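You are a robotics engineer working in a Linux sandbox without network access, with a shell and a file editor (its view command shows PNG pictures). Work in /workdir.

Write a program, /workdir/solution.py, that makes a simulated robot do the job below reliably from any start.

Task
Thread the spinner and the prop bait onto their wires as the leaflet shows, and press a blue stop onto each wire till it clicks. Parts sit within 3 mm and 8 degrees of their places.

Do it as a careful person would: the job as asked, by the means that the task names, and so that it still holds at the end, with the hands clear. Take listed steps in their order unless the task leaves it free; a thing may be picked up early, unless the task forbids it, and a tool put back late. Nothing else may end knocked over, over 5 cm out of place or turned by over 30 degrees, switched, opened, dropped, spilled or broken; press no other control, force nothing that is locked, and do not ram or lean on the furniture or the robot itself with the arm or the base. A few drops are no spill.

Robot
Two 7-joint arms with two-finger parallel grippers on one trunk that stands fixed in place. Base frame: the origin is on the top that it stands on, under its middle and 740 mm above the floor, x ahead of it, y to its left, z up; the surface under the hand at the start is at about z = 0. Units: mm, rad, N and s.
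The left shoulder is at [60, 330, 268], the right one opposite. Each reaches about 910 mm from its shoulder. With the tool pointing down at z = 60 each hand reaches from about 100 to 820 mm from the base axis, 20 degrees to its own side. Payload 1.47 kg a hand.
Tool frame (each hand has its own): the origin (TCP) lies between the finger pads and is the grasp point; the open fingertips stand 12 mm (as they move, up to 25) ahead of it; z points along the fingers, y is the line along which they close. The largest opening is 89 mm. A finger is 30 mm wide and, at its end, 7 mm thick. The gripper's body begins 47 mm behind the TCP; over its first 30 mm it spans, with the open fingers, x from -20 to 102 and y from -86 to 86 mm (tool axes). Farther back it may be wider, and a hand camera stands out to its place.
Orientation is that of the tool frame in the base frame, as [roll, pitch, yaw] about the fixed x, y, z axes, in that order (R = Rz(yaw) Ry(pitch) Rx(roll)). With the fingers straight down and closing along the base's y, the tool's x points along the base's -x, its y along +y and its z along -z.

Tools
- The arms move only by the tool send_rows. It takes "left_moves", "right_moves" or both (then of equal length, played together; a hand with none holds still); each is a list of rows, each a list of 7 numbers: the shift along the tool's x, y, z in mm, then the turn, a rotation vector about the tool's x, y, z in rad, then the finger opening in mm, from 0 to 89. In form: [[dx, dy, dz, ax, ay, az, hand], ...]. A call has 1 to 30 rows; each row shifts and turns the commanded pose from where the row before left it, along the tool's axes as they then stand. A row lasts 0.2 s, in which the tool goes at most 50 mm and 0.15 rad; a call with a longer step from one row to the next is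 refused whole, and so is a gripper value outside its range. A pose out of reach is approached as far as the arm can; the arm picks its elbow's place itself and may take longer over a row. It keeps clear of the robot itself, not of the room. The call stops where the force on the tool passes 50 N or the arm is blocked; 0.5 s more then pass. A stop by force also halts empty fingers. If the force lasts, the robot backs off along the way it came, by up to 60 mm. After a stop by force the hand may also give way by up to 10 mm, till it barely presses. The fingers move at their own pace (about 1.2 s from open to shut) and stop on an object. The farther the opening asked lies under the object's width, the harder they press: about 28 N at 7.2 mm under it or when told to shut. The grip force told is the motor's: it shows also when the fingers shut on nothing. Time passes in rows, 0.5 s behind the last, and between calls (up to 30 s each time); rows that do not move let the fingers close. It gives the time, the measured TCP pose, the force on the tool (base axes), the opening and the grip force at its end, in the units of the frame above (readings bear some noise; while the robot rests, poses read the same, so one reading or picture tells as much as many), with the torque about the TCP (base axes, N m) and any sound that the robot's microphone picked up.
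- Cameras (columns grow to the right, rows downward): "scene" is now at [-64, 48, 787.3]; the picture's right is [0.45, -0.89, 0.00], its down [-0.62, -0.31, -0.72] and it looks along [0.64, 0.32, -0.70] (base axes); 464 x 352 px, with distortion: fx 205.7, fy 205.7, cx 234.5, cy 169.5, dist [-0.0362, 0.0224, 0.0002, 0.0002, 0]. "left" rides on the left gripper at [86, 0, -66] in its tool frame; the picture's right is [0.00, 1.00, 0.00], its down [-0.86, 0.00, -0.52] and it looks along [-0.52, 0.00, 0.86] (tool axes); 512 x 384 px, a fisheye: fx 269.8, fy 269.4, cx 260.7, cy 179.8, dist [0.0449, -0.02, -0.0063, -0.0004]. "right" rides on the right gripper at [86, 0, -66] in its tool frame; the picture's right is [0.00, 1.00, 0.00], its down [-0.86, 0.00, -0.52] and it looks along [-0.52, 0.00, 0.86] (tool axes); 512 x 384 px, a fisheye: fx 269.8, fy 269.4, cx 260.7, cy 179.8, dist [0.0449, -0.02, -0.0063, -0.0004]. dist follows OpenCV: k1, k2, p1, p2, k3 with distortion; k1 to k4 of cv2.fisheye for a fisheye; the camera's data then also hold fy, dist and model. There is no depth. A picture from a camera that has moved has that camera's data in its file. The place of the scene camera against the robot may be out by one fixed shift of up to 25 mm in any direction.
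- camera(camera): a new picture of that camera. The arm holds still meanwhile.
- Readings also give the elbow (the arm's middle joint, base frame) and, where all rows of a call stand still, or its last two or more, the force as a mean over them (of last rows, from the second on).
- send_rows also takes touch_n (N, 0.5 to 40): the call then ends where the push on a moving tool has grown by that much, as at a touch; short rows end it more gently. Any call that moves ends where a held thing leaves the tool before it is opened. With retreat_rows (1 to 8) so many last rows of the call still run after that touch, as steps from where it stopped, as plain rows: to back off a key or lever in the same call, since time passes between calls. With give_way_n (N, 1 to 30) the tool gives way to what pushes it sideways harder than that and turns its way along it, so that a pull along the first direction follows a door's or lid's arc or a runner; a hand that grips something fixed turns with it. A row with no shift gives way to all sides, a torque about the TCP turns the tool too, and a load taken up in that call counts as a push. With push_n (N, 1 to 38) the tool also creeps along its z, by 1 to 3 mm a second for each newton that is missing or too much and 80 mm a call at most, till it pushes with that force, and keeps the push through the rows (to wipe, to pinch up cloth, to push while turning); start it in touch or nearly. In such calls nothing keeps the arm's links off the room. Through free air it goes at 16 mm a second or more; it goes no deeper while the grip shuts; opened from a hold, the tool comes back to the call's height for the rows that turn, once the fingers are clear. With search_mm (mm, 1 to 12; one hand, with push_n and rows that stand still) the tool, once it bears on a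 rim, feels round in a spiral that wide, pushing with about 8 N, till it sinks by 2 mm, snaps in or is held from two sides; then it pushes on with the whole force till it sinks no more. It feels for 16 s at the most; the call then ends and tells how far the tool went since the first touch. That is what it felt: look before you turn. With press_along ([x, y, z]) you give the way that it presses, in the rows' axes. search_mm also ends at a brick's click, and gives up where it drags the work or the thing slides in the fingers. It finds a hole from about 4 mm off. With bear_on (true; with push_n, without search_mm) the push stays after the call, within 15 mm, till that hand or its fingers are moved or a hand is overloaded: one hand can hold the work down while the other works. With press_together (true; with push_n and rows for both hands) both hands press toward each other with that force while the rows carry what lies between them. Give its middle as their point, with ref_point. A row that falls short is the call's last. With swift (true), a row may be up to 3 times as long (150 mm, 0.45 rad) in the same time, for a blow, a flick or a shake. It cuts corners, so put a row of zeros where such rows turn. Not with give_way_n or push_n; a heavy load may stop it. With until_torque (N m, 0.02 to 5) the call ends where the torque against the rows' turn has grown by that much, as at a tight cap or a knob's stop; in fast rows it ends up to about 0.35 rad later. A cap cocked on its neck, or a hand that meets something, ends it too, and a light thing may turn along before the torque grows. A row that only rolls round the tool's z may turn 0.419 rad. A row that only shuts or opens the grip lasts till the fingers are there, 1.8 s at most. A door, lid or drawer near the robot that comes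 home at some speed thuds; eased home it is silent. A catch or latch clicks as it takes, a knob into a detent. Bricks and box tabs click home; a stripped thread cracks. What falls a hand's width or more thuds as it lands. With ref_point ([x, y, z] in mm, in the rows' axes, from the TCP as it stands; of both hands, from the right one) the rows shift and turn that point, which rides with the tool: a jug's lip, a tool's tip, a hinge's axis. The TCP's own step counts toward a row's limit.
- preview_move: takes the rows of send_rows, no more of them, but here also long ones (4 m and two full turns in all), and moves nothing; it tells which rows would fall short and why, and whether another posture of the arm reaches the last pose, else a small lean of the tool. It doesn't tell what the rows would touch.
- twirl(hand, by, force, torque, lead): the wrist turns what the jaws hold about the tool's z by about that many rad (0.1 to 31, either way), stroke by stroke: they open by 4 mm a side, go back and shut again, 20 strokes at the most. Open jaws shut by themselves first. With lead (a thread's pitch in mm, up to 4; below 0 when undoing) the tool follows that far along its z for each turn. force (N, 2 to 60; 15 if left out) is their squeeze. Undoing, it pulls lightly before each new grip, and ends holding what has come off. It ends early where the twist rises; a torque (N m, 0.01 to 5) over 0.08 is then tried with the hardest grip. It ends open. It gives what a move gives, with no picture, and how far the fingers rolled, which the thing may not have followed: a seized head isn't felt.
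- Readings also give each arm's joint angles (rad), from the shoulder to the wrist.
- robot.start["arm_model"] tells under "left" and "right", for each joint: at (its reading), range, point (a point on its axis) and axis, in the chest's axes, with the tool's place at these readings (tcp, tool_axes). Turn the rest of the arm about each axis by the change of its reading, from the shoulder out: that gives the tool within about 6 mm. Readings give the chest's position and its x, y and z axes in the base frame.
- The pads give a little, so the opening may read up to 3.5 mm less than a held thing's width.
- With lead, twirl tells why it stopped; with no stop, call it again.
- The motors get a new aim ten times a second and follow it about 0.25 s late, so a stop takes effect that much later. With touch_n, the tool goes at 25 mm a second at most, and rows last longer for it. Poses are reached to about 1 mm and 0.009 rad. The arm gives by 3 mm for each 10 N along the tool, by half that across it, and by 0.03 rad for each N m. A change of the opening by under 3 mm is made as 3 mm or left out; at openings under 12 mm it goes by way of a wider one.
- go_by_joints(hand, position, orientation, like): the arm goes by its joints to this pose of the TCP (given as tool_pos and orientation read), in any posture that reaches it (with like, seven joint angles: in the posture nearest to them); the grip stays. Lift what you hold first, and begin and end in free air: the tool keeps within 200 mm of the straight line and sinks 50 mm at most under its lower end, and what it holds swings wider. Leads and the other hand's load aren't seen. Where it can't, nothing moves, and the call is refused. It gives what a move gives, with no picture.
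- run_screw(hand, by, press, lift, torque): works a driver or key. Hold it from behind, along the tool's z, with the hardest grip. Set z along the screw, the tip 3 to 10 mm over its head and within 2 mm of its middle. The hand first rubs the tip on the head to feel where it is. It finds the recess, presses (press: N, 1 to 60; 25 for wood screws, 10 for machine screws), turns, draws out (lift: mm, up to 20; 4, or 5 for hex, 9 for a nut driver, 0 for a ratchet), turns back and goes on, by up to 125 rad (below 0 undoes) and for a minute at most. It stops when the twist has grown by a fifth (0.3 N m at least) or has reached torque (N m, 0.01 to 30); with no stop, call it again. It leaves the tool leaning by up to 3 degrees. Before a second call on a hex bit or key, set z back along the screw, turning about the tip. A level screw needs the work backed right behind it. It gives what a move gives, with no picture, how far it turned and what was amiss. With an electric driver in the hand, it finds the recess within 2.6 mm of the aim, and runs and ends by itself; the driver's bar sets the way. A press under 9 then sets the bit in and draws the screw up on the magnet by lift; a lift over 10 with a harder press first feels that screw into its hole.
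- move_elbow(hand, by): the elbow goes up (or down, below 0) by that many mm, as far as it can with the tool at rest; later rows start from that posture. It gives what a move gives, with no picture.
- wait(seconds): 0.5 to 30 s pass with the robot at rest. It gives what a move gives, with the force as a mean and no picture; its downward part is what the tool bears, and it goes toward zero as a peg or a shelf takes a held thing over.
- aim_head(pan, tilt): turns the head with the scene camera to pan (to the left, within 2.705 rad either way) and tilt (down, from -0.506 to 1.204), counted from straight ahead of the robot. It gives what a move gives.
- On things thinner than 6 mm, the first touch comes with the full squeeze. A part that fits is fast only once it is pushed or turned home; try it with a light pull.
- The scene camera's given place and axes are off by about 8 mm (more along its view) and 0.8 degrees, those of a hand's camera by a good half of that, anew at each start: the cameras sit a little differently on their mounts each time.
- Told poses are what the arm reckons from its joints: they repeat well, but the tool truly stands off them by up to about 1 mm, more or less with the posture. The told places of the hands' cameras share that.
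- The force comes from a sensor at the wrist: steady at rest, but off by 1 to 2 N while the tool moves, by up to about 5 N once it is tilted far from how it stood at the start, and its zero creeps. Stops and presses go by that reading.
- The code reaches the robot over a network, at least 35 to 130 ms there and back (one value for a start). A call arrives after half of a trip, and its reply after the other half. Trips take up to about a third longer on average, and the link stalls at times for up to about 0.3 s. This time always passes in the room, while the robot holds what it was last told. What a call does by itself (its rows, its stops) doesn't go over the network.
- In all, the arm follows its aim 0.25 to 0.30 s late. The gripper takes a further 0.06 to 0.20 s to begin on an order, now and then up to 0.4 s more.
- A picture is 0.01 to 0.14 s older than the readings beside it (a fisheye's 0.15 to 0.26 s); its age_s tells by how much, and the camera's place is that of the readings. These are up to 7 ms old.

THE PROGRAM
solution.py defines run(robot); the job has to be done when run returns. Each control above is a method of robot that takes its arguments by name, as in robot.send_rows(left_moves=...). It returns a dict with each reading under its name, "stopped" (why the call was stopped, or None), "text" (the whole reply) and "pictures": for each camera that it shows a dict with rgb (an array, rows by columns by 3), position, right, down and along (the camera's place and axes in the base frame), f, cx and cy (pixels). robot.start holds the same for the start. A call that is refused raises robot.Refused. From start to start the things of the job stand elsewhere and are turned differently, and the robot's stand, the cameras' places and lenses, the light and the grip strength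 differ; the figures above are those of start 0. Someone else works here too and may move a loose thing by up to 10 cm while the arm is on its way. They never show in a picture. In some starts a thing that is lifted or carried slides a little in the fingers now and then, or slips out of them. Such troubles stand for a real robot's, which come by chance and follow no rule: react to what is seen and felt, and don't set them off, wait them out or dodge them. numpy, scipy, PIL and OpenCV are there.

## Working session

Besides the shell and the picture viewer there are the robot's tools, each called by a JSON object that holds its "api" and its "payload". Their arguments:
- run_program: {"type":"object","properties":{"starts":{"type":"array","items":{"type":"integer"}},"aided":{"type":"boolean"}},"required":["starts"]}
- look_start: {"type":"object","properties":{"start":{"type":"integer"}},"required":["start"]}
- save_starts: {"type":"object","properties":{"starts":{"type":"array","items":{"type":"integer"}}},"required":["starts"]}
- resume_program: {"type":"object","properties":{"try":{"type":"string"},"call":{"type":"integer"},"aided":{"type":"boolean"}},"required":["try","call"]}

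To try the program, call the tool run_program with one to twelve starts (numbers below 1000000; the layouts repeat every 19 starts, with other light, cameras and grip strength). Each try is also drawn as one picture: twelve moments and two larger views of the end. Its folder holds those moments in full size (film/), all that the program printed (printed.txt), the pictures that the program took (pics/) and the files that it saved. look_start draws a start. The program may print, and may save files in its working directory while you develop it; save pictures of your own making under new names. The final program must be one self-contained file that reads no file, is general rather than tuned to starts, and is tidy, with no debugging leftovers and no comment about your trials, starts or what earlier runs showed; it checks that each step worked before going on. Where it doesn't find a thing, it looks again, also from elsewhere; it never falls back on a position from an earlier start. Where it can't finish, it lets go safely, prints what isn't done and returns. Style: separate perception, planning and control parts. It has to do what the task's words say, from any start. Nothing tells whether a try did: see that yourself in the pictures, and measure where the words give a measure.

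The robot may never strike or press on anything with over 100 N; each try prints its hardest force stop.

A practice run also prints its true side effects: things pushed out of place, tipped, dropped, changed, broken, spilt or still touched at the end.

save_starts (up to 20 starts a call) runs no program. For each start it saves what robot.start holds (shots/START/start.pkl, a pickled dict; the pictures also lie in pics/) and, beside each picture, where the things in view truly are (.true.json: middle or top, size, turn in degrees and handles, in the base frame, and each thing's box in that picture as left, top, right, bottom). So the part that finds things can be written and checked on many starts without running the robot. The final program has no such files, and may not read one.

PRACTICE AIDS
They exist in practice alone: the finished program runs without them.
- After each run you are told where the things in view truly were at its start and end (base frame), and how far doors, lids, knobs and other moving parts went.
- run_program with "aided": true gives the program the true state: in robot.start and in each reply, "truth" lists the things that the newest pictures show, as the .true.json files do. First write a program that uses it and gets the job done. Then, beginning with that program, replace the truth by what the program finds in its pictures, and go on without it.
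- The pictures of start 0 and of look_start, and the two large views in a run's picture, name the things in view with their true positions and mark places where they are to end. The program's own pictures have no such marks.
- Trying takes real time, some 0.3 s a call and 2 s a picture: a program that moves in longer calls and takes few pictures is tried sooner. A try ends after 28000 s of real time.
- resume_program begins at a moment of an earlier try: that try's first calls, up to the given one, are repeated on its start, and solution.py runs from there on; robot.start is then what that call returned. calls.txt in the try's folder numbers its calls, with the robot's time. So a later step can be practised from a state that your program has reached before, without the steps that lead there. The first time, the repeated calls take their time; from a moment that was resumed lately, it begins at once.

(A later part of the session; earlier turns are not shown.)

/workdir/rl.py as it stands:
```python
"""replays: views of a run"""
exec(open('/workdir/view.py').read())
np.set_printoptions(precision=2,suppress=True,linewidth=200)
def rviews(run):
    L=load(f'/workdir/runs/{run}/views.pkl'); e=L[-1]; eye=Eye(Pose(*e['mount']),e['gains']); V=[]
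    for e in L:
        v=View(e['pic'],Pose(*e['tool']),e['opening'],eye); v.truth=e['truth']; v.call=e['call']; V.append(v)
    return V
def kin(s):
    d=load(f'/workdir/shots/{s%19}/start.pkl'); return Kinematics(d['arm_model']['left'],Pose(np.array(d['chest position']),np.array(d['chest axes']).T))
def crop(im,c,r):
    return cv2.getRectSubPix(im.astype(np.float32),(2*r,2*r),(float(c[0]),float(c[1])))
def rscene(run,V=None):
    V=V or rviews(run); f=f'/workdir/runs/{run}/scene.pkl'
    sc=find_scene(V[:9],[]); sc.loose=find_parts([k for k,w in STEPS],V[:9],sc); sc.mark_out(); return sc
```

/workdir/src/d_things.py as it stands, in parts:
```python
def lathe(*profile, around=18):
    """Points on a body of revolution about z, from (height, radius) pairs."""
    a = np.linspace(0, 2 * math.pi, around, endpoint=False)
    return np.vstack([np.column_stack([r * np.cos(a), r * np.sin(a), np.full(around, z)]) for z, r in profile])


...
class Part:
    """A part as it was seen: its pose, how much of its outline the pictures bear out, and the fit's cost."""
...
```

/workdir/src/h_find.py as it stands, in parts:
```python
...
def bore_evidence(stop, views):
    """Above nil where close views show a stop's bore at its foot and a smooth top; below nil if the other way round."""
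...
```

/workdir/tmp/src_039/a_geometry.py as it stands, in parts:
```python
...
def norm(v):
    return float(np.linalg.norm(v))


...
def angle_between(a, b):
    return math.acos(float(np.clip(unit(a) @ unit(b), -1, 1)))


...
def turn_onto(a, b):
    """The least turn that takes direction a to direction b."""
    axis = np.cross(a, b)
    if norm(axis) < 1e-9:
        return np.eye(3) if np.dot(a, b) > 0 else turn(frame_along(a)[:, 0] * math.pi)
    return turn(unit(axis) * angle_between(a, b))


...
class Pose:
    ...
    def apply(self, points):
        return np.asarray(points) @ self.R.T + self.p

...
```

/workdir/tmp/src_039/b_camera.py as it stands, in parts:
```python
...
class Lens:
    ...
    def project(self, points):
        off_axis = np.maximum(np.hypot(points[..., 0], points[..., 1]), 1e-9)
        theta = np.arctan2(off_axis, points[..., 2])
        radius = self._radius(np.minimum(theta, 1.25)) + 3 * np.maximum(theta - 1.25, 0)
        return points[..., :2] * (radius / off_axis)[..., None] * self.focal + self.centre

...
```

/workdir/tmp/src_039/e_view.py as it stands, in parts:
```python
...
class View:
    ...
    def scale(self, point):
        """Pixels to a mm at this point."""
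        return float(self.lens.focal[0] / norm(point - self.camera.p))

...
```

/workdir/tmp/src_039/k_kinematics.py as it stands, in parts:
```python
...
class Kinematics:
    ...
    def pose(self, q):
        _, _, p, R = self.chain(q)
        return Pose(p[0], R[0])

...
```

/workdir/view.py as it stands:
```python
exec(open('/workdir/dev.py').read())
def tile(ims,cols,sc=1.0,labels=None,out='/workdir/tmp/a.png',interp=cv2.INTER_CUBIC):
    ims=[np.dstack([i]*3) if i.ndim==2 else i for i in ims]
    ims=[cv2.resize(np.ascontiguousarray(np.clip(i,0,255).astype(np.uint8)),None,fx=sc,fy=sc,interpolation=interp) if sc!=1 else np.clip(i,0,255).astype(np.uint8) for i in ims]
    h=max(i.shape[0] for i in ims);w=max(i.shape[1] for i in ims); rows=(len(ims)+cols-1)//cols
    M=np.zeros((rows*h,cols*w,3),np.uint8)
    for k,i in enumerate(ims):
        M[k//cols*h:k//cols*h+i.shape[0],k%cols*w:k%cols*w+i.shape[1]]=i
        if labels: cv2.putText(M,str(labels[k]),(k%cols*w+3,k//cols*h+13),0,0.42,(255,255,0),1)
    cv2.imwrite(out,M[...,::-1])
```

```bash
cd /workdir; sed -n 700,830p runs/039_start44/dbg.txt | cut -c1-200; grep -n "def lean_of" -A4 src/*.py; cat src/m_planner.py
```

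```text
[1179] no grasp [591.7 172.4   5.8] [1.  0.1 0. ]
[1186] view 205
[1192] view 206
[1197] view 207
[1207] view 208
[1211] view 209
[1211] again stop [593.  171.6   7.8] [1. 0. 0.] 0.96 5
[1211] bore -0.09
[1211] settled stop above 2.0
[1211] grasp [593.  171.6   5.8] az -178 lean 0 Lt 90 pad [-4.   0.  20.9] z 7  op 26.1 [-0.3  0.2  0.6  1.7 -0.1  1.3 -2.8]
[1222] view 210
[1224] view 211
[1224] posture drift [-0.01, 0.0, 0.01, 0.0, -0.0, -0.0, 0.0] [40.]
[1224] again stop [593.1 171.9   7.8] [ 1.   0.1 -0. ] 0.97 7
[1224] bore -0.16
[1224] settled stop above 1.9
[1228] closed 11.5 [-0.2 -0.5  0.2]
[1229] load [-0.1 -0.2 -0.4]
[1230] load [-0.1 -0.2  0.1]
[1231] view 212
[1231] in hand -0.6 score 90 next 37
[1231] bore in hand -0.0
[1231] thread plan 46 -30 169.0 [-0.1 -0.2  0.5  2.3 -1.   0.9  1.8]
[1231] low way None
[1241] view 213
[1243] view 214
[1243] in hand 0.2 score 163 next 79
[1243] bore in hand 0.19
[1243] support 104
[1243] holder [ 0.1 -2.1  0. ] 0.1
[1246]   stopped at 175.0 [ 0.  -1.2  4.6]
[1247]   stopped at 174.9 [ 0.  -1.4  4.7]
[1247] enter False [ 0.4  0.3 -1.1] [ 0.  -1.4  4.7]
[1248] thread plan 46 -30 169.0 [ 0.3 -0.1  0.2  2.3 -1.   1.   1.9]
[1248] low way None
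[1253] view 215
[1255] view 216
[1255] in hand -0.4 score 164 next 81
[1255] bore in hand 0.22
[1255] support 103
[1255] holder [ 0.1 -0.3  0. ] -0.0
[1258]   stopped at 174.4 [ 0.2 -1.2  4.8]
[1259]   stopped at 174.4 [ 0.2 -1.4  5.4]
[1260]   wriggled to 174.5 [-0.8 -1.3 10.1]
[1261]   stopped at 174.5 [ 0. -1.  6.]
[1261] enter False [ 1.5 -0.2 -1.5] [ 0. -1.  6.]
[1267]   stopped at 174.5 [ 0.1 -1.2  4.2]
[1268]   stopped at 174.5 [ 0.  -1.1  4.8]
[1269]   wriggled to 174.6 [ 0.6 -1.2  6.9]
[1270]   stopped at 174.6 [ 0.1 -1.1  5.7]
[1270] enter False [ 2.7  1.8 -1.4] [ 0.1 -1.1  5.7]
[1274] enter True [-2.4 -3.  -8.6] [-1.3 -2.8  4.6]
[1278]   feel -0.2
[1280]   feel -0.7
[1281] thread plan 46 -30 169.0 [ 0.4 -0.1  0.1  2.3 -1.   1.   1.9]
[1281] low way None
[1286] view 217
[1288] view 218
[1288] in hand -3.8 score 158 next 77
[1288] bore in hand 0.12
[1288] support 105
[1288] holder [-0.3 -0.1  0. ] 0.1
[1291] enter True [-1.8  1.6 -5.8] [-1.8 -1.2  7.3]
[1295]   feel -0.7
[1297]   feel -0.0
[1303] enter True [ 2.7 -1.5 -5.7] [ 0.  -1.   4.1]
[1307]   feel 3.2
[1307] seated 2.7 [ 0.  -0.7  4. ]
[1308] heard thud
[1311] view 219
[1313] view 220
[1313] support 104
[1313] holder [0.  0.1 0. ] -0.1
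[1313] on wire stop -14
[1313] shows 133 0.0 -0.09
[1321] view 221
[1329] view 222
[1329] support 121
[1329] holder [1.9 2.4 0. ] -0.1
[1329] on wire stop -14
[1329] shows 125 0.0 -0.0
[1335] view 223
[1339] view 224
[1344] view 225
[1344] look for stop []
[1351] view 226
[1353] view 227
[1355] view 228
[1357] view 229
[1359] view 230
[1361] view 231
[1363] view 232
[1365] view 233
[1367] view 234
[1367] support 372
[1367] holder [-1.6  0.2  0. ] -0.1
[1367] settled stop above 1.9
[1367] mount [ 2.9 -4.5 -4.4] [-4.5 -5.9 10.1] holder [606.4 322.    0. ] -13.6 boards 2 True True
[1367] [('stop', [334.0, 378.0, 6.0], -0.0)]
[1367] no grasp [334.2 378.1   5.9] [-0.1  1.  -0. ]
[1374] view 235
[1378] view 236
[1382] view 237
[1386] view 238
[1397] view 239
[1403] view 240
[1403] again stop [334.9 377.5   7. ] [-0.  1. -0.] 0.99 6
[1403] bore 0.26
[1403] settled stop above 1.1
[1403] grasp [334.9 377.5   5.9] az 91 lean -2 Lt 90 pad [-10.9   0.   21.4] z 7  op 26.1 [ 0.1 -0.7 -0.1  2.5 -0.1  1.3  1.6]
[1409] view 241
[1411] view 242
[1411] posture drift [-0.05, 0.01, 0.06, -0.0, 0.04, 0.0, -0.04] [40.]
[1411] again stop [334.7 377.3   7.2] [-0.  1. -0.] 1.0 8
[1411] bore 0.35
[1411] settled stop above 1.3
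[1416] closed 11.5 [-0.4 -0.1 -0. ]
[1417] load [ 0.1  0.5 -0.3]
[1418] load [-0.1  0.2  0. ]
[1419] view 243
[1419] in hand -1.4 score 88 next 53
[1419] bore in hand 0.1
[1419] thread plan 46 150 169.0 [ 0.2 -0.1  0.2  2.3 -1.1  0.9  1.8]
[1419] low way [array([335.2, 388.4,  62.2]), array([566.5, 223.9,  66.2]), array([611.3, 192. ,  67. ]), array([611.3, 192. , 232. ])]
[1421] view 244
[1423] view 245
[1423] in hand -0.0 score 164 next 78
[1423] bore in hand 0.25
[1423] support 130
[1423] holder [-0.  -2.8  0. ] -0.0
[1428]   stopped at 172.5 [ 0.  -0.7  4.7]
src/m_planner.py:31:def lean_of(tool):
src/m_planner.py-32-    return math.atan2(tool.R[2, 0], -tool.R[2, 2])
src/m_planner.py-33-
src/m_planner.py-34-
src/m_planner.py-35-def holding(held, foot, yaw):


TRAVEL_HEIGHT = 270.0
BORE_LEAN = math.radians(46)        # at this lean the camera looks straight down the bore of a held part
FLOOR_GAP = 1.7                     # between the fingers and what the part rests on
PAD_POINT = np.array([-10.0, 0.0, 20.0])        # about where a held part is, in the tool frame
TURNING_SLACK = 16.0                # by which the jaws open wider than a threaded part that is to be turned
# Beyond these angles the joints near their ends or wind the arm up; leaning back further, the elbow meets the trunk.
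EASY_ANGLES = np.array([(-1.7, -0.8, -1.4, 0.0, -2.3, -1.0, -2.7), (1.7, 1.5, 1.4, 2.7, 2.3, 2.0, 2.7)])
SHOULDER_LIMIT = -1.08
FOLDED_ELBOW = 2.85                 # from here on the wrist comes near the robot's body
GREATEST_PACE = 4.5                 # where a joint has to go faster, the arm leaves the foreseen way
LEAST_DEXTERITY = 0.08              # below this lie the arm's dead spots, which a move by the joints cannot cross
CARRYING_LEVELS = (36, 52, 75, 105, 140)        # for the lowest point of a hand and what it carries
# The azimuths, leans and rolls of the hand, in degrees, that are tried on a stray part: at first, and in a tight spot.
SHIFTING_GRIDS = ((range(0, 360, 15), range(-24, 61, 12), (0,)), (range(0, 360, 6), range(-36, 67, 6), (0, -12, 12)))
RELEASE_AXES = ([tool_axes(0, lean) for lean in np.radians(range(-48, 79, 6))]
                + [turn([roll, 0, 0]) @ tool_axes(0, lean)
                   for lean in np.radians(range(-48, 61, 12)) for roll in np.radians((-30, 30, -55, 55))])


def raised(pose, z=TRAVEL_HEIGHT):
    return Pose(np.array([pose.p[0], pose.p[1], max(z, pose.p[2])]), pose.R)


def facing(tool):
    """The level direction toward the camera's side of the hand."""
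    return unit(np.cross(UP, tool.R[:, 1]) * [1, 1, 0])


def lean_of(tool):
    return math.atan2(tool.R[2, 0], -tool.R[2, 2])


def holding(held, foot, yaw):
    """The tool pose that holds a part upright with its foot there."""
    return Pose(foot, turn(UP * yaw)) @ held.inverse()


def spun(pose, centre, angle):
    """The pose turned about the plumb line through the centre."""
    R = turn(UP * angle)
    return Pose(centre + R @ (pose.p - centre), R @ pose.R)


def lowest_finger(tool, opening):
    return tool.apply(box_corners(finger_boxes(opening)).reshape(-1, 3))[:, 2].min()


def cheapest(candidates, appraise, tries=30):
    """The best plan from (least cost, candidate) pairs, and its cost. appraise gives (further cost, plan or None)."""
    best, best_cost = None, math.inf
    for cost, candidate in sorted(candidates, key=lambda pair: pair[0]):
        if cost >= best_cost - 0.4 or tries <= 0:
            break
        result = appraise(candidate)
        if result and result[1] is not None and cost + result[0] < best_cost:
            best, best_cost = result[1], cost + result[0]
        if result and best is not None:
            tries -= 1 if result[1] is None else 6
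    return best, best_cost


@dataclass(frozen=True)
class Grasp:
    kind: Kind
    tool: Pose
    held: Pose              # the part in the tool frame
    pad: np.ndarray         # where the pads touch it, in the tool frame
    width: float
    opening: float
    threads: bool = True    # else it only serves to set the part down somewhere better
    hover: Pose = None
    aside: Pose = None      # a second place to look from
    posture: np.ndarray = None

    @property
    def likely_openings(self):
        """Between which openings the shut fingers have got the part as planned."""
        return (self.width - 4 if self.threads else 4.0), self.width + 3

    def at_level(self, tool, level):
        """The pose moved up or down till the lowest point of the hand and the part is at this level."""
        points = np.vstack([self.held.apply(self.kind.outline), *box_corners(finger_boxes(self.width)),
                            *box_corners(PALM_BOXES)])
        return tool.shifted((level - tool.apply(points)[:, 2].min()) * UP)

    def slid(self, by):
        return replace(self, held=self.held.shifted(by), pad=self.pad + by)

    def releases(self):
        """Costs, tool axes and tool heights for letting the part go on the bench, best so that it comes to stand."""
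        kind, axes = self.kind, np.array([self.tool.R] + RELEASE_AXES)
        ups = axes[:, 2].T
        part, fingers, palm = (-(points.reshape(-1, 3) @ ups).min(0) for points in (
            self.held.apply(kind.outline), box_corners(finger_boxes(self.opening)), box_corners(PALM_BOXES)))
        heights = np.max([part, fingers + 1, palm + 12], 0)
        cosines = self.held.R[:, 2] @ ups
        tilts = np.arccos(np.clip(np.abs(cosines) if kind.either_way_up else cosines, -1, 1))
        if kind.winged:
            costs = 8 * np.maximum(0, tilts - 0.45)
        else:
            costs = 2 * np.minimum(tilts, 0.7 + np.abs(tilts - math.pi / 2)) + 4 * np.maximum(0, tilts - math.pi / 2)
        costs += 10 * kind.soft * np.minimum(tilts, 0.6)
        return costs + (heights - part) / 6 + 1.5 * np.abs(ups[1]), axes, heights


@dataclass(frozen=True)
class Stroke:
    """Tool poses to go through, after any from which to look, starting from a posture at travelling height."""
    poses: tuple
    posture: np.ndarray
    lookouts: tuple = ()


@dataclass(frozen=True)
class Threading:
    yaw: float              # of the part
    lowest: float           # how far down the hand can carry the part's foot
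    stroke: Stroke


@dataclass
class Setbacks:
    """What has not worked so far, so that the next plan is another one."""
    grasps: list = field(default_factory=list)
    postures: list = field(default_factory=list)

    def count(self, tool):
        return sum(other.gap(tool)[0] < 45 and other.gap(tool)[1] < 0.4 for other in self.grasps)

    def near(self, part):
        return sum(norm(tool.p - part.middle) < 45 for tool in self.grasps)

    def shuns(self, q):
        return (np.abs(q[:, None] - np.reshape(self.postures, (-1, 7))).max(2) < 0.2).any(1)


class Planner:
    """Chooses poses and postures that the arm reaches and that keep it clear of what is on the bench."""

    def __init__(self, kinematics, scene, joints, setbacks, but=None):
        self.kinematics, self.scene, self.joints, self.setbacks = kinematics, scene, joints, setbacks
        self.space = Space(kinematics, scene, but)
        self.tool = kinematics.pose(joints)

    # ---- the arm ----

    def radial(self, place):
        return azimuth_of(place - self.kinematics.shoulder)

    def off_radial(self, tool):
        return abs(wrap(azimuth_of(facing(tool)) - self.radial(tool.p)))

    def follow(self, q, start, poses, least_room=12.0):
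        """For each posture, the cost of going on from its pose through these; infinite where the arm cannot."""
        kinematics, cost, live = self.kinematics, np.zeros(len(q)), np.arange(len(q))
        for before, pose in zip((start, *poses), poses):
            if not len(q):
                break
            previous, (q, pace) = q, kinematics.track(q, before, pose)
            room = self.space.arm_room(q)
            strain = (15 * np.maximum(0, 0.2 - kinematics.dexterity(q)) + np.maximum(0, 35 - room) / 8
                      + np.maximum(0, 520 - kinematics.chain(q)[0][:, 3, 2]) / 150
                      + 1.5 * np.abs(q - np.clip(q, *EASY_ANGLES)).sum(1) + 8 * np.maximum(0, q[:, 3] - FOLDED_ELBOW)
                      + np.maximum(0, pace - 2.5) + 0.3 * np.abs(q - previous).sum(1))
            good = (pace < GREATEST_PACE) & (room > least_room) & (q[:, 1] > SHOULDER_LIMIT)
            cost[live] += np.where(good, strain / math.sqrt(len(poses)), np.inf)
            live, q = live[good], q[good]
        return cost

    def posture(self, poses):
        """(cost, posture or None): the best one over the first pose from which the arm can go through them all."""
        kinematics, high = self.kinematics, raised(poses[0])
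        if not all(kinematics.may_reach(pose) for pose in poses):
            return 0.0, None
        q, good = kinematics.solve(high.p, high.R, np.vstack([self.joints, kinematics.seeds(high.p)]), 40, 0.2)
        q = q[good & ~self.setbacks.shuns(q)]
        q = q[np.unique(np.round(q / 0.25), axis=0, return_index=True)[1]]
        if not len(q):
            return 0.0, None
        on_the_way = kinematics.dexterity(np.linspace(self.joints, q, 12).reshape(-1, 7)).reshape(12, -1).min(0)
        cost = (0.15 * np.abs(q - self.joints).sum(1) + 0.8 * (on_the_way < LEAST_DEXTERITY)
                + self.follow(q, high, (high, high.toward(poses[0], 0.6), *poses)))
        return (float(cost.min()), q[cost.argmin()]) if np.isfinite(cost).any() else (0.0, None)

    def stroke(self, poses, lookouts=()):
        cost, posture = self.posture(tuple(lookouts) + tuple(poses))
        return cost, None if posture is None else Stroke(tuple(poses), posture, tuple(lookouts))

    def route(self, posture, stride):
        """Postures to go by up to this one, or None. They keep the hand high and leave out the arm's dead spots."""
        kinematics, chance = self.kinematics, np.random.default_rng(len(self.setbacks.postures))
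        distance = norm(kinematics.pose(posture).p - self.tool.p)
        count = int(max(np.abs(posture - self.joints).max() / 0.7, distance / stride)) + 1
        least = min(LEAST_DEXTERITY, 0.8 * kinematics.dexterity([self.joints, posture]).min())
        for size, lift, straight in itertools.product(np.linspace(0, 1.5, 16), (0, 50, 110, 180), (True, False)):
            shares = np.linspace(0, 1, count + 1 + (lift > 0) + 2 * (size > 0))[:, None]
            elbow, wrist, *bends = min(1.0, 3 * size) * chance.normal(0, (0.6, 0.9, 0.2 * size, 0.4 * size))
            swerve = np.sin(math.pi * shares) * [elbow, bends[0], -elbow, 0, wrist, bends[1], -wrist]
            even = self.joints + shares * (posture - self.joints) + swerve
            _, _, p, R = kinematics.chain(even)
            places = np.linspace(p[0], p[-1], len(p)) if straight else p
            places[:, 2] = np.maximum(places[:, 2], TRAVEL_HEIGHT + lift)
            q = np.vstack([self.joints, kinematics.solve(places, R, even, 25, 0.15)[0][1:-1], posture])
            fine = np.vstack([np.linspace(a, b, 13)[1:] for a, b in zip(q, q[1:])])
            tools = [Pose(*pose) for pose in zip(*kinematics.chain(fine)[2:])]
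            if (np.abs(np.diff(q, axis=0)).max() < 1.5 and not self.setbacks.shuns(q[1:-1]).any()
                    and kinematics.dexterity(fine).min() > least and self.space.arm_room(fine).min() > 12
< truncated lines 346-459 >
...46, 58, 70, 80, 90, 100)),
                    enumerate(kind.grip_heights)):
                candidates += self._grasps(part, pose, pose.apply(height * UP), pose.R @ tool_axes(spin, lean),
                                           kind.grip_width, 4 * abs(lean - BORE_LEAN) + 0.6 * rank)

        def appraise(grasp):
            result = self._approach(grasp, out_of_reach)
            if result is None or result[1] is None:
                return result
            key = np.round(np.append(grasp.held.R if kind.yaw_period else grasp.held.R[:, 2], grasp.pad / 40), 1)
            if key.tobytes() not in threadings:
                threadings[key.tobytes()] = self.threading(grasp, wire)
            threading, cost = threadings[key.tobytes()]
            return result[0] + cost, result[1] if threading else None

        return cheapest(candidates, appraise, 40 if kind.yaw_period else 24)[0]

    @staticmethod
    def _pinch(part, point, R):
        """Where jaws with these axes meet the part round this point: the middle, the width, and how skew they grip."""
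        local = (part.skin - point) @ R
        local = local[(np.abs(local[:, 0]) < PAD_HALF_WIDTH) & (local[:, 2] < 6)]
        low, high = local[:, 1].min(), local[:, 1].max()
        a, b = local[local[:, 1] < low + 0.6].mean(0), local[local[:, 1] > high - 0.6].mean(0)
        middle = (a + b) / 2
        return point + R[:, 1] * (low + high) / 2, high - low, (norm((b - a)[::2]) + norm(middle[::2])) / (high - low)

    def _shiftings(self, part, axes):
        """(cost, grasp) for the ways to pinch the part anywhere along its bore with any of these tool axes."""
        kind = part.kind
        heights = kind.grip_heights + (kind.height / 2,) + (kind.height / 4,) * (kind.height > 20)
        for R, height in itertools.product(axes, dict.fromkeys(heights)):
            middle, width, skew = self._pinch(part, part.pose.apply(height * UP), R)
            if skew < 1.0 and width < 65:
                for cost, grasp in self._grasps(part, part.pose, middle, R, width, 4 * skew):
                    yield (cost + 0.5 * abs(lean_of(grasp.tool) - 0.3) + grasp.releases()[0].min(),
                           replace(grasp, threads=False))

    def shifting(self, part):
        """Any grasp that lifts the part, so that it can be set down somewhere better; or None."""
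        lying = abs(part.axis[2]) < 0.6
        first = part.yaw if part.kind.winged else azimuth_of(part.axis) if lying else self.radial(part.middle)
        for azimuths, leans, rolls in SHIFTING_GRIDS:
            axes = [tool_axes(first + azimuth, lean) @ turn([roll, 0, 0])
                    for azimuth, lean, roll in itertools.product(*map(np.radians, (azimuths, leans, rolls)))]
            axes = [R for R in axes if self.space.palm_room(Pose(part.middle - 20 * R[:, 2], R), 20) > -10]
            out_of_reach = []
            grasp = cheapest(self._shiftings(part, axes), lambda grasp: self._approach(grasp, out_of_reach), 18)[0]
            if grasp:
                return grasp
        return None

    def free_places(self):
        """(cost, place) for open places on the bench that the arm reaches with ease."""
        shoulder = self.kinematics.shoulder * [1, 1, 0]
        places = np.array([shoulder + distance * heading(azimuth) for distance in range(380, 661, 20)
                           for azimuth in np.arange(-0.8, 0.8, 0.04)])
        places = places[self.scene.well_on_bench(places)]
        room = np.minimum(cKDTree(self.space.coarse[:, :2]).query(places[:, :2])[0], 70)
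        costs = (70 - room) / 8 + np.abs(np.linalg.norm(places - shoulder, axis=1) - 500) / 100
        chosen = []
        for i in np.argsort(costs):
            if len(chosen) < 8 and room[i] > 30 and all(norm(places[i] - other) > 40 for _, other in chosen):
                chosen.append((costs[i], places[i]))
        return chosen

    def setting_down(self, grasp):
        """A stroke that sets the held part down in the open, or None."""
        releases, candidates = sorted(zip(*grasp.releases()), key=lambda release: release[0])[:5], []
        for (place_cost, place), (cost, R, height), angle in itertools.product(
                self.free_places(), releases, np.arange(12) * math.pi / 6):
            tool, outward = Pose(height * UP, turn(UP * angle) @ R), heading(self.radial(place))
            part = Part(grasp.kind, tool @ grasp.held)
            cost += place_cost + 1.5 * (norm(tool.R[:2, 2]) - tool.R[:, 2] @ outward) - facing(tool) @ outward * 0.3
            cost += norm((place - self.tool.p)[:2]) / 400 + 0.2 * tool.gap(self.tool)[1]
            if not part.upright:
                cost += 2 - 2 * max(pose.R[:, 2] @ outward for pose in part.both_ways)
            candidates.append((cost, tool.shifted(place - part.middle * [1, 1, 0])))

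        def appraise(tool):
            if self.way_room(tool, raised(tool), grasp.opening) > 4:
                return self.stroke((tool.shifted(20 * UP), tool))
            return None

        return cheapest(candidates, appraise, 12)[0]

    # ---- threading ----

    def views_beside(self, tool, opening):
        """(grey, side, pose) for poses beside this one that see the holder; grey if no wood lies behind a held part."""
        holder, leaflet, options = self.scene.holder, self.scene.leaflet, []
        lean = min(lean_of(tool), BORE_LEAN + 0.06)
        R = tool_axes(azimuth_of(facing(tool)), lean)
        base = Pose(tool.apply(PAD_POINT) - R @ PAD_POINT + 15 * (lean_of(tool) - lean) * UP, R)
        for back, side in itertools.product((70, 45, 100, 10), (50, -50, 75, -75, 110, -110)):
            pose = base.shifted(side * R[:, 1] - (back + 120 * (lean - BORE_LEAN)) * facing(tool))
            eye, pad = pose.apply(CAMERA_MOUNT.p), pose.apply(PAD_POINT)
            behind = eye + (pad - eye) * (eye[2] - holder.TOP) / max(eye[2] - pad[2], 30)
            options.append((bool(holder.covers(behind, 24) or (leaflet and leaflet.pose.local(behind)[1] > -24)), side, pose))
        for option in sorted(options, key=lambda option: (option[0], abs(option[1]) > 100)):
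            if min(self.way_room(option[2], tool, opening), self.way_room(option[2], raised(option[2]), opening)) > 6:
                yield option

    def lookouts(self, tool, opening):
        """Two poses, to the left and to the right of this one, to see the holder from; or none."""
        options = self.views_beside(tool, opening)
        _, side, last = next(options, (None, 0, None))
        return next(((pose, last) for _, other, pose in options if side * other < 0), ())

    def low_approach(self, grasp, stroke):
        """A low way to beside the stroke, as its start, two poses to look from and one to rise to; or None."""
        if self.tool.p[2] > stroke.poses[0].p[2] - 30:
            return None
        options = sorted(self.views_beside(stroke.poses[0], grasp.opening),
                         key=lambda option: 150 * option[0] + abs(option[1]) + norm(option[2].p - self.tool.p))
        way = self.low_way(grasp, [pose for _, _, pose in options[:10]], stroke.poses)
        return way and (way[0], way[1].toward(way[0], 55 / max(55, way[0].gap(way[1])[0])), way[1], way[2])

    def over_wires(self, grasp, wire, yaw):
        """The tool pose that holds the part over its wire, clear of both tips."""
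        hang = -min(grasp.kind.outline[:, 2].min(), lowest_finger(grasp.held.inverse(), grasp.width), 0.0)
        return holding(grasp.held, self.scene.holder.on_wire(wire, PROP_BAIT.tip + hang + 16), yaw)

    def threading(self, grasp, wire):
        """(plan or None, cost) for bringing a held part down its wire."""
        kind, held, holder = grasp.kind, grasp.held, self.scene.holder
        seat, candidates = self.scene.seat(kind, wire), []
        for yaw in holder.yaw + np.arange(24) * math.pi / 12:
            askew = abs(wrap(yaw - holder.yaw, kind.yaw_period)) if kind.yaw_period else 0.0
            over = self.over_wires(grasp, wire, yaw)
            cost = 1.8 * (askew > 0.1) + 0.3 * askew + 0.7 * self.off_radial(over) + 0.3 * over.gap(grasp.tool)[1]
            candidates.append((cost, (yaw, over)))

        def appraise(candidate):
            (yaw, over), lowest = candidate, math.inf
            if not self.kinematics.may_reach(over):
                return None
            for z in np.linspace(wire.tip + 10, seat, int((wire.tip + 10 - seat) / 4) + 2):
                tool = holding(held, holder.on_wire(wire, z), yaw)
                if self.space.palm_room(tool, grasp.opening) < 4 or min(
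                        self.space.finger_room(tool, width) for width in (grasp.width, grasp.opening)) < 0.4:
                    break
                lowest = z
            lookouts = self.lookouts(over, grasp.opening) if lowest < max(seat, wire.tip - 14) + 1 else ()
            if not lookouts:
                return None
            for z in dict.fromkeys((lowest, max(lowest, wire.tip - 30))):
                cost, stroke = self.stroke((over, holding(held, holder.on_wire(wire, z), yaw)), lookouts)
                if stroke:
                    return cost + (z - seat) / (25 if kind.yaw_period else 50), Threading(yaw, z, stroke)
            return 0.0, None

        return cheapest(candidates, appraise, 20)

    def _round_wire(self, arc, opening):
        """A stroke that comes down to an arc of poses round a wire, from which the hand can rise again; or None."""
        if not (all(self.space.palm_room(tool, opening) > 5 for tool in arc)
                and all(self.way_room(tool, raised(tool), opening) > 2.5 for tool in (arc[0], arc[-1]))):
            return None
        over = arc[0].shifted((PROP_BAIT.tip + 22 - lowest_finger(arc[0], opening)) * UP)
        lookouts = self.lookouts(over, opening)
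        return self.stroke([over] + arc, lookouts) if lookouts else None

    def turning(self, part, by):
        """A stroke that takes a threaded part between the jaws and turns it by that much or a part of it; or None."""
        kind, candidates = part.kind, []
        point, opening = part.pose.apply(kind.grip_heights[0] * UP), kind.grip_width + TURNING_SLACK
        other_way = by - math.copysign(kind.yaw_period, by)
        for spin, lean, x, (angle, cost) in itertools.product(
                np.arange(0, 6.2, math.pi if kind.winged else math.pi / 6), np.radians((0, 15, 30, 46, 58)),
                (-10.5, 0, 10.5), ((by, 0), (other_way, abs(other_way) - abs(by)), (by / 2, 3), (by / 4, 6))):
            R, pad = part.pose.R @ tool_axes(spin, lean), np.array([x, 0, tip_reach(kind.grip_width) - 4])
            tool = Pose(point - R @ pad, R)
            grasp = Grasp(kind, tool, tool.inverse() @ part.pose, pad, kind.grip_width, opening)
            candidates.append((cost + self.off_radial(spun(tool, point, angle / 2)) * math.sin(lean), (grasp, angle)))

        def appraise(candidate):
            grasp, angle = candidate
            arc = [spun(grasp.tool, point, a) for a in np.linspace(0, angle, int(abs(angle) / 0.25) + 2)]
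            free = self._fits(grasp) and all(self.space.hand_room(tool, grasp.width) > 0.3 for tool in arc)
            return self._round_wire(arc, opening) if free else None

        return cheapest(candidates, appraise, 14)[0]

    @staticmethod
    def _behind_wing(part, point, R, pad, sense, gap):
        """The pose in which the shut fingertips, backed round the wire from a wing's point, clear it so far; or None."""
        places = [spun(Pose(point, R), part.pose.p, -sense * lag).p - R @ pad for lag in np.arange(0, 1.4, 0.02)]
        distances = box_distance((part.skin - np.array(places)[:, None]) @ R, finger_boxes(0)[[0, 1, 4, 5]])
        first = np.argmax(distances.min(1) > gap)
        on_wing = norm((part.skin[distances[first].argmin()] - part.pose.p)[:2]) > 2 * HUB_RADIUS
        return Pose(places[first], R) if first and on_wing else None

    def nudging(self, part, by):
        """A stroke in which the shut fingertips push a threaded part round by a wing, by that much; or None."""
        turns = [(0.0, 3.5)] + [(angle, 0.0) for angle in np.linspace(0, by, int(abs(by) / 0.3) + 2)] + [(by, 2.0)]

        def appraise(candidate):
            (point, R, pad), arc = candidate, []
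            for angle, gap in turns:
                turned = Part(part.kind, spun(part.pose, part.pose.p, angle))
                arc.append(self._behind_wing(turned, turned.pose.apply(point), R, pad, np.sign(by), gap))
                if arc[-1] is None or self.space.hand_room(arc[-1], 0) < 1.5:
                    return None
            clear = min(box_distance(arc[0].shifted(z * UP).local(part.skin), finger_boxes(0)).min() for z in (6, 12, 20))
            return self._round_wire(arc, 0) if clear > 2.5 else None

        candidates = []
        for point, swing, lean, x in itertools.product(
                part.kind.wing_points, np.arange(-8, 9) * math.pi / 12, np.radians((0, 30, 52, 62)), (-10, 0, 10)):
            R, pad = tool_axes(self.radial(part.middle) + swing, lean), np.array([x, 0, tip_reach(0) - 6])
            candidates.append((0.5 * lean + abs(swing) * (0.2 + math.sin(lean)), (point, R, pad)))
        return cheapest(candidates, appraise, 14)[0]

    def pressing(self, wire):
        """A stroke that brings the shut fingertips straight down on the wire's stop, or None."""
        top = self.scene.holder.on_wire(wire, PROP_BAIT.tip + STOP.height + 8 + tip_reach(0))

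        def appraise(azimuth):
            over = Pose(top, tool_axes(azimuth, 0.0))
            lookouts = self.lookouts(over, 0)
            return self.stroke((over, over.shifted(-35 * UP)), lookouts) if lookouts else None

        return cheapest([(0.4 * abs(a), self.radial(top) + a) for a in np.arange(-3, 3.1, 0.5)], appraise)[0]

    # ---- looking ----

    def viewing(self, place, azimuth, slant, distance):
        """A stroke to where the camera sees the place from this far, about along the azimuth and so far off plumb."""
        def appraise(pose):
            if lowest_finger(pose, 0) < 22 or self.way_room(pose, raised(pose), 0) < 12:
                return None
            return self.stroke((pose,))

        candidates = []
        for (swing, steeper, cost), turn_by, lean in itertools.product(
                ((0, 0, 0), (0.4, 0, 2), (-0.4, 0, 2), (0, 0.3, 3)), np.arange(-6, 6) * math.pi / 6,
                np.radians((-15, 0, 15, 31, 46, 60))):
            R = tool_axes(azimuth + swing + turn_by, lean)
            toward_camera = math.cos(slant - steeper) * UP - math.sin(slant - steeper) * heading(azimuth + swing)
            pose = Pose(place + distance * toward_camera - R @ CAMERA_MOUNT.p, R)
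            x, y, z = unit((pose @ CAMERA_MOUNT).local(place))
            if z > 0.73 and -0.45 < y < (0.02 if abs(x) < 0.3 else 0.3):
                candidates.append((cost + 4 * (1 - z) + self.off_radial(pose) * math.sin(abs(lean)), pose))
        return cheapest(candidates, appraise, 12)[0]
```

```bash
cd /workdir; cat > tmp/t90.py <<'E'
exec(open('/workdir/rl.py').read())
V=rviews('039_start44')
for i in list(range(212,219))+[243,244,245]:
    v=V[i]; t=[t for t in v.truth if t['name']=='wire stop' and norm(v.tool.p-t['centre'])<35]
    c=np.array(t[0]['centre'],float); ax=v.tool.R[:,0]; R=turn_onto(UP,ax)
    print(i,t[0].get('tilt'),round(bore_evidence(Part(STOP,Pose(c-7*ax,R)),[v]),2))
E
python tmp/t90.py; sed -n 215,335p src/m_planner.py
```

```text
212 90 -0.62
213 139 -0.02
214 139 -0.61
215 140 -0.08
216 140 -0.71
217 132 -0.31
218 133 -0.44
243 89 0.33
244 47 0.19
245 40 -0.37
    def can_go(self, poses):
        """Whether the arm gets through these poses along straight lines from where it is, without much strain."""
        return self.follow(self.joints[None], self.tool, tuple(in_steps((self.tool, *poses), 60, 0.3)))[0] < 9

    def can_carry(self, grasp, poses, room):
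        """Whether the hand and its part have this much room all along the way."""
        return all(self.space.load_room((tool @ grasp.held).apply(grasp.kind.outline)) > room
                   and self.space.hand_room(tool, grasp.width) > room for tool in (poses[0], *in_steps(poses, 12, 0.1)))

    def low_way(self, grasp, goals, onward):
        """Start, end and goal of a straight way that leads under or over one of the goals, or None.

        The way is no higher than need be, so that the part cannot fall far.
        """
        ways = ((raised(self.tool, grasp.at_level(self.tool, level).p[2]), grasp.at_level(goal, level), goal)
                for level, goal in itertools.product(CARRYING_LEVELS, goals))
        free = (way for way in ways if self.can_carry(grasp, (raised(way[1], way[2].p[2]), way[1], way[0]), 10))
        return next((way for way in itertools.islice(free, 4) if self.can_go(way + onward)), None)

    def way_room(self, a, b, opening):
        count = int(norm(b.p - a.p) / 14) + 2
        return min(self.space.hand_room(a.toward(b, share), opening) for share in np.linspace(0, 1, count))

    # ---- picking ----

    @staticmethod
    def pad_points(R, height, width, opening):
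        """Places on the pads for the part that keep the fingers off the floor, each with its margin to the edge."""
        slope_x, slope_y, slope_z = R[2]
        spare = height - FLOOR_GAP - abs(slope_y) * (opening / 2 + 7)
        even = min(7.5, spare / (abs(slope_x) - slope_z))
        for x, most in ((even - 15, 7.5), (-4.0, 7.5), (15 - even, 7.5), (-10.0, 5.0), (-11.9, 3.1), (11.9, 3.1)):
            depth = min(most, (spare - PAD_HALF_WIDTH * abs(slope_x) - x * slope_x) / -slope_z)
            margin = min(depth, PAD_HALF_WIDTH - abs(x))
            if margin > 2.7:
                yield margin, np.array([x, 0.0, tip_reach(width) - depth])

    def _grasps(self, part, pose, point, R, width, cost):
        """(cost, grasp) for the ways to take the part at this point with these tool axes."""
        if R[2, 2] > -0.4 or not self.kinematics.may_reach(Pose(point - 20 * R[:, 2], R), 12.0):
            return
        rough = Pose(point, R)
        nearby = norm((self.tool.p - point)[:2]) < 35 and self.tool.p[2] < TRAVEL_HEIGHT - 30
        cost += 1.5 * (ramp(self.tool.gap(rough)[1], 0.1, 0.35) if nearby else 1.0) + 2.5 * self.setbacks.count(rough)
        cost += 1.2 * self.off_radial(rough) * math.hypot(R[0, 2], R[1, 2]) + 2 * abs(R[2, 1])
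        height = point[2] - part.skin[:, 2].min()
        for slack, slack_cost in ((14, 0.0), (7, 0.7)):
            for margin, pad in self.pad_points(R, height, width, width + slack):
                tool = Pose(point - R @ pad, R)
                yield (cost + slack_cost + 0.25 * (7.5 - margin) + 0.02 * (pad[0] + PAD_HALF_WIDTH),
                       Grasp(part.kind, tool, tool.inverse() @ pose, pad, width, width + slack))

    def _fits(self, grasp):
        """Whether the fingers find room, and meet the part nowhere but between their pads."""
        return (self.space.hand_room(grasp.tool, grasp.opening) > 0.9
                and box_distance(grasp.held.apply(grasp.kind.skin), finger_boxes(grasp.width + 2)).min() > -0.5)

    def _ways_in(self, grasp):
        """(room, hover) for the ways to bring the open fingers round the part: straight down, or along themselves."""
        tool, opening = grasp.tool, grasp.opening
        part = Part(grasp.kind, tool @ grasp.held)
        wire = self.scene.caught_on(part)
        rise = max(35.0, part.skin[:, 2].max() + 16 - lowest_finger(tool, opening),
                   wire.tip + 12 - part.skin[:, 2].min() if wire else 0.0)
        for way in [UP] + [tool.R[:, 2] / tool.R[2, 2]] * (not grasp.threads and not wire):
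            hover = tool.shifted(rise * way)
            passing = min(box_distance(tool.toward(hover, share).local(part.skin), finger_boxes(opening)).min()
                          for share in (0.15, 0.35, 0.6))
            yield min(self.way_room(tool.shifted(4 * way), hover, opening), passing + 2,
                      self.way_room(hover, raised(hover), opening) - 2), hover

    def _approach(self, grasp, out_of_reach):
        """(cost, the grasp with its way in or None), or nothing where the hand has no room."""
        tool, opening, key = grasp.tool, grasp.opening, np.round(grasp.tool.R, 2).tobytes()
        if out_of_reach.count(key) > 1 or not self._fits(grasp):
            return None
        room, hover = next((way for way in self._ways_in(grasp) if way[0] > 1.2), (0.0, None))
        if hover is None:
            return None
        for offset in (-55 * facing(tool), 50 * tool.R[:, 1], -50 * tool.R[:, 1], 45 * UP):
            aside = hover.shifted(offset + 15 * UP)
            if min(self.way_room(raised(aside), aside, opening), self.way_room(aside, hover, opening)) > 5:
                cost, posture = self.posture((aside, hover, tool))
                if posture is not None:
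                    return cost + 0.5 * max(0.0, 5.5 - room), replace(grasp, hover=hover, aside=aside, posture=posture)
                if self.posture((hover, tool))[1] is None:
                    break
        out_of_reach.append(key)
        return 0.0, None

    def hovers_over(self, grasp):
        distance, angle = self.tool.gap(grasp.hover)
        return distance < 25 and angle < 0.35

    def can_go_on(self, grasp):
        """Whether the hand can go on to the grasp from where it hovers."""
        return (self.way_room(self.tool, grasp.hover, grasp.opening) > 1
                and np.isfinite(self.follow(self.joints[None], self.tool, (grasp.hover, grasp.tool), 5.0)[0]))

    def grasp(self, part, wire):
        """A grasp from which the part can be threaded, or None."""
        kind, candidates, threadings, out_of_reach = part.kind, [], {}, []
        if kind.soft and not part.upright:
            return None
        for pose in part.both_ways:
            reference = -UP if abs(part.axis[2]) < 0.6 else part.middle - self.kinematics.shoulder
            spins = azimuth_of(pose.R.T @ reference) + np.arange(24) * math.pi / 12
            for spin, lean, (rank, height) in itertools.product(
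                    (0.0, math.pi) if kind.winged else spins, np.radians((10, 22, 34, 46, 58, 70, 80, 90, 100)),
                    enumerate(kind.grip_heights)):
                candidates += self._grasps(part, pose, pose.apply(height * UP), pose.R @ tool_axes(spin, lean),
                                           kind.grip_width, 4 * abs(lean - BORE_LEAN) + 0.6 * rank)

        def appraise(grasp):
            result = self._approach(grasp, out_of_reach)
            if result is None or result[1] is None:
                return result
            key = np.round(np.append(grasp.held.R if kind.yaw_period else grasp.held.R[:, 2], grasp.pad / 40), 1)
            if key.tobytes() not in threadings:
                threadings[key.tobytes()] = self.threading(grasp, wire)
            threading, cost = threadings[key.tobytes()]
```

```bash
cd /workdir; cat > tmp/t90.py <<'E'
exec(open('/workdir/rl.py').read())
import glob
ims=[];L=[]
for run in sorted(glob.glob('runs/02[123]*')+glob.glob('runs/03[019]*')):
  run=run[5:]; V=rviews(run)
  for i,v in enumerate(V):
    t=[t for t in v.truth or [] if t['name']=='wire stop' and norm(v.tool.p-t['centre'])<35 and v.opening<13]
    if not t: continue
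    c=np.array(t[0]['centre'],float); ax=v.tool.R[:,0]; R=turn_onto(UP,ax); tilt=t[0].get('tilt',0)
    a=math.degrees(angle_between(ax,UP))
    if min(abs(tilt-a),abs(180-tilt-a))>10 or abs(a-90)<15 : continue
    stop=Part(STOP,Pose(c-7*ax,R)); e=bore_evidence(stop,[v]); top=c+7*ax
    print(run,i,tilt,round(a),round(e,2))
    im=cv2.resize(crop(v.raw,v.project(top),int(12*v.scale(top))),(110,110),interpolation=cv2.INTER_CUBIC)*1.5
    for p in (v.project(stop.pose.apply(lathe((14,2.6))))-v.project(top))*55/int(12*v.scale(top))+55: cv2.circle(im,(int(p[0]),int(p[1])),0,(255,0,0),-1)
    ims.append(im); L.append(f"{run[-2:]}:{i} {e:.2f}")
tile(ims,12,1,L)
E
python tmp/t90.py
```

```text
021_start1 121 0 0 0.26
021_start1 122 0 0 0.41
021_start12 135 4 10 0.48
021_start12 136 4 10 0.49
021_start12 137 65 59 0.31
021_start12 138 65 59 0.4
021_start12 182 0 0 0.5
021_start12 183 0 0 0.57
021_start12 187 0 0 0.22
021_start12 188 0 0 0.19
021_start12 189 59 59 0.54
021_start12 190 59 59 0.41
021_start12 191 44 44 0.46
021_start12 192 0 0 0.29
021_start12 193 0 0 0.38
021_start12 194 59 59 0.39
021_start12 195 59 59 0.31
021_start12 196 44 44 0.33
021_start12 197 0 0 0.38
021_start12 198 0 0 0.44
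021_start12 199 59 59 0.44
021_start12 200 59 59 0.14
021_start12 201 44 44 0.49
021_start12 210 1 0 0.58
021_start12 211 1 0 0.59
021_start12 215 1 0 0.28
021_start12 216 1 0 0.36
021_start12 217 58 59 0.42
021_start12 218 58 59 0.39
021_start12 219 43 44 0.35
021_start12 220 1 0 0.22
021_start12 221 1 0 0.33
021_start12 222 58 59 0.5
021_start12 223 58 59 0.43
021_start12 224 43 44 0.32
021_start12 225 1 0 0.17
021_start12 226 1 0 0.33
021_start12 227 58 59 0.52
021_start12 228 58 59 0.48
021_start12 229 44 44 0.32
021_start12 238 0 0 0.51
021_start12 239 0 0 0.57
021_start12 243 0 0 0.49
021_start12 244 0 0 0.22
021_start12 245 56 59 0.07
021_start12 246 56 59 0.42
021_start12 247 41 44 0.37
021_start12 248 3 0 0.6
021_start12 249 3 0 0.58
021_start12 253 3 0 0.37
021_start12 254 3 0 0.24
021_start12 255 56 59 0.28
021_start12 256 56 59 0.33
021_start12 257 41 44 0.4
021_start12 290 174 10 -0.14
021_start12 291 174 10 -0.53
021_start12 292 125 59 -0.58
021_start12 293 125 59 -0.51
021_start12 294 140 44 -0.54
021_start12 295 174 10 -0.58
021_start12 296 174 10 -0.18
021_start12 297 125 59 -0.69
021_start12 298 122 59 -0.69
021_start12 299 137 44 -0.69
021_start12 300 171 10 -0.69
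021_start12 301 171 10 -0.28
021_start12 302 122 59 -0.69
021_start12 303 122 59 -0.69
021_start12 304 137 44 -0.69
021_start12 305 170 10 -0.23
021_start12 306 170 10 -0.04
021_start12 307 122 59 -0.69
021_start12 308 122 59 -0.69
021_start12 309 137 44 -0.69
021_start12 319 176 0 -0.73
021_start12 320 176 0 -0.52
021_start12 324 176 0 -0.73
021_start12 325 176 0 -0.48
021_start12 326 117 59 -0.73
021_start12 327 117 59 -0.42
021_start12 328 132 44 -0.73
021_start12 329 176 0 -0.73
021_start12 330 176 0 -0.67
021_start12 334 176 0 -0.65
021_start12 335 176 0 -0.56
021_start12 336 117 59 -0.73
021_start12 337 117 59 -0.73
021_start12 338 132 44 -0.6
021_start12 349 2 0 0.3
021_start12 350 2 0 0.41
021_start12 351 61 59 0.42
021_start12 352 61 59 0.48
021_start12 353 45 44 0.42
021_start12 354 1 0 0.24
021_start12 355 1 0 0.26
021_start12 356 60 59 0.46
021_start12 357 61 59 0.38
021_start12 358 46 44 0.44
022_start12 272 48 41 0.42
022_start12 273 49 41 0.42
023_start12 143 49 41 0.5
023_start12 144 49 41 0.3
023_start6 165 38 40 -0.18
023_start6 166 39 40 -0.26
031_start31 174 61 54 0.22
031_start31 175 47 41 0.39
039_start44 213 139 40 -0.02
039_start44 214 139 41 -0.61
039_start44 215 140 41 -0.08
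039_start44 216 140 41 -0.71
039_start44 217 132 41 -0.31
039_start44 218 133 40 -0.44
039_start44 244 47 49 0.19
039_start44 245 40 41 -0.37
039_start50 137 60 53 0.37
039_start50 138 48 41 0.38
```

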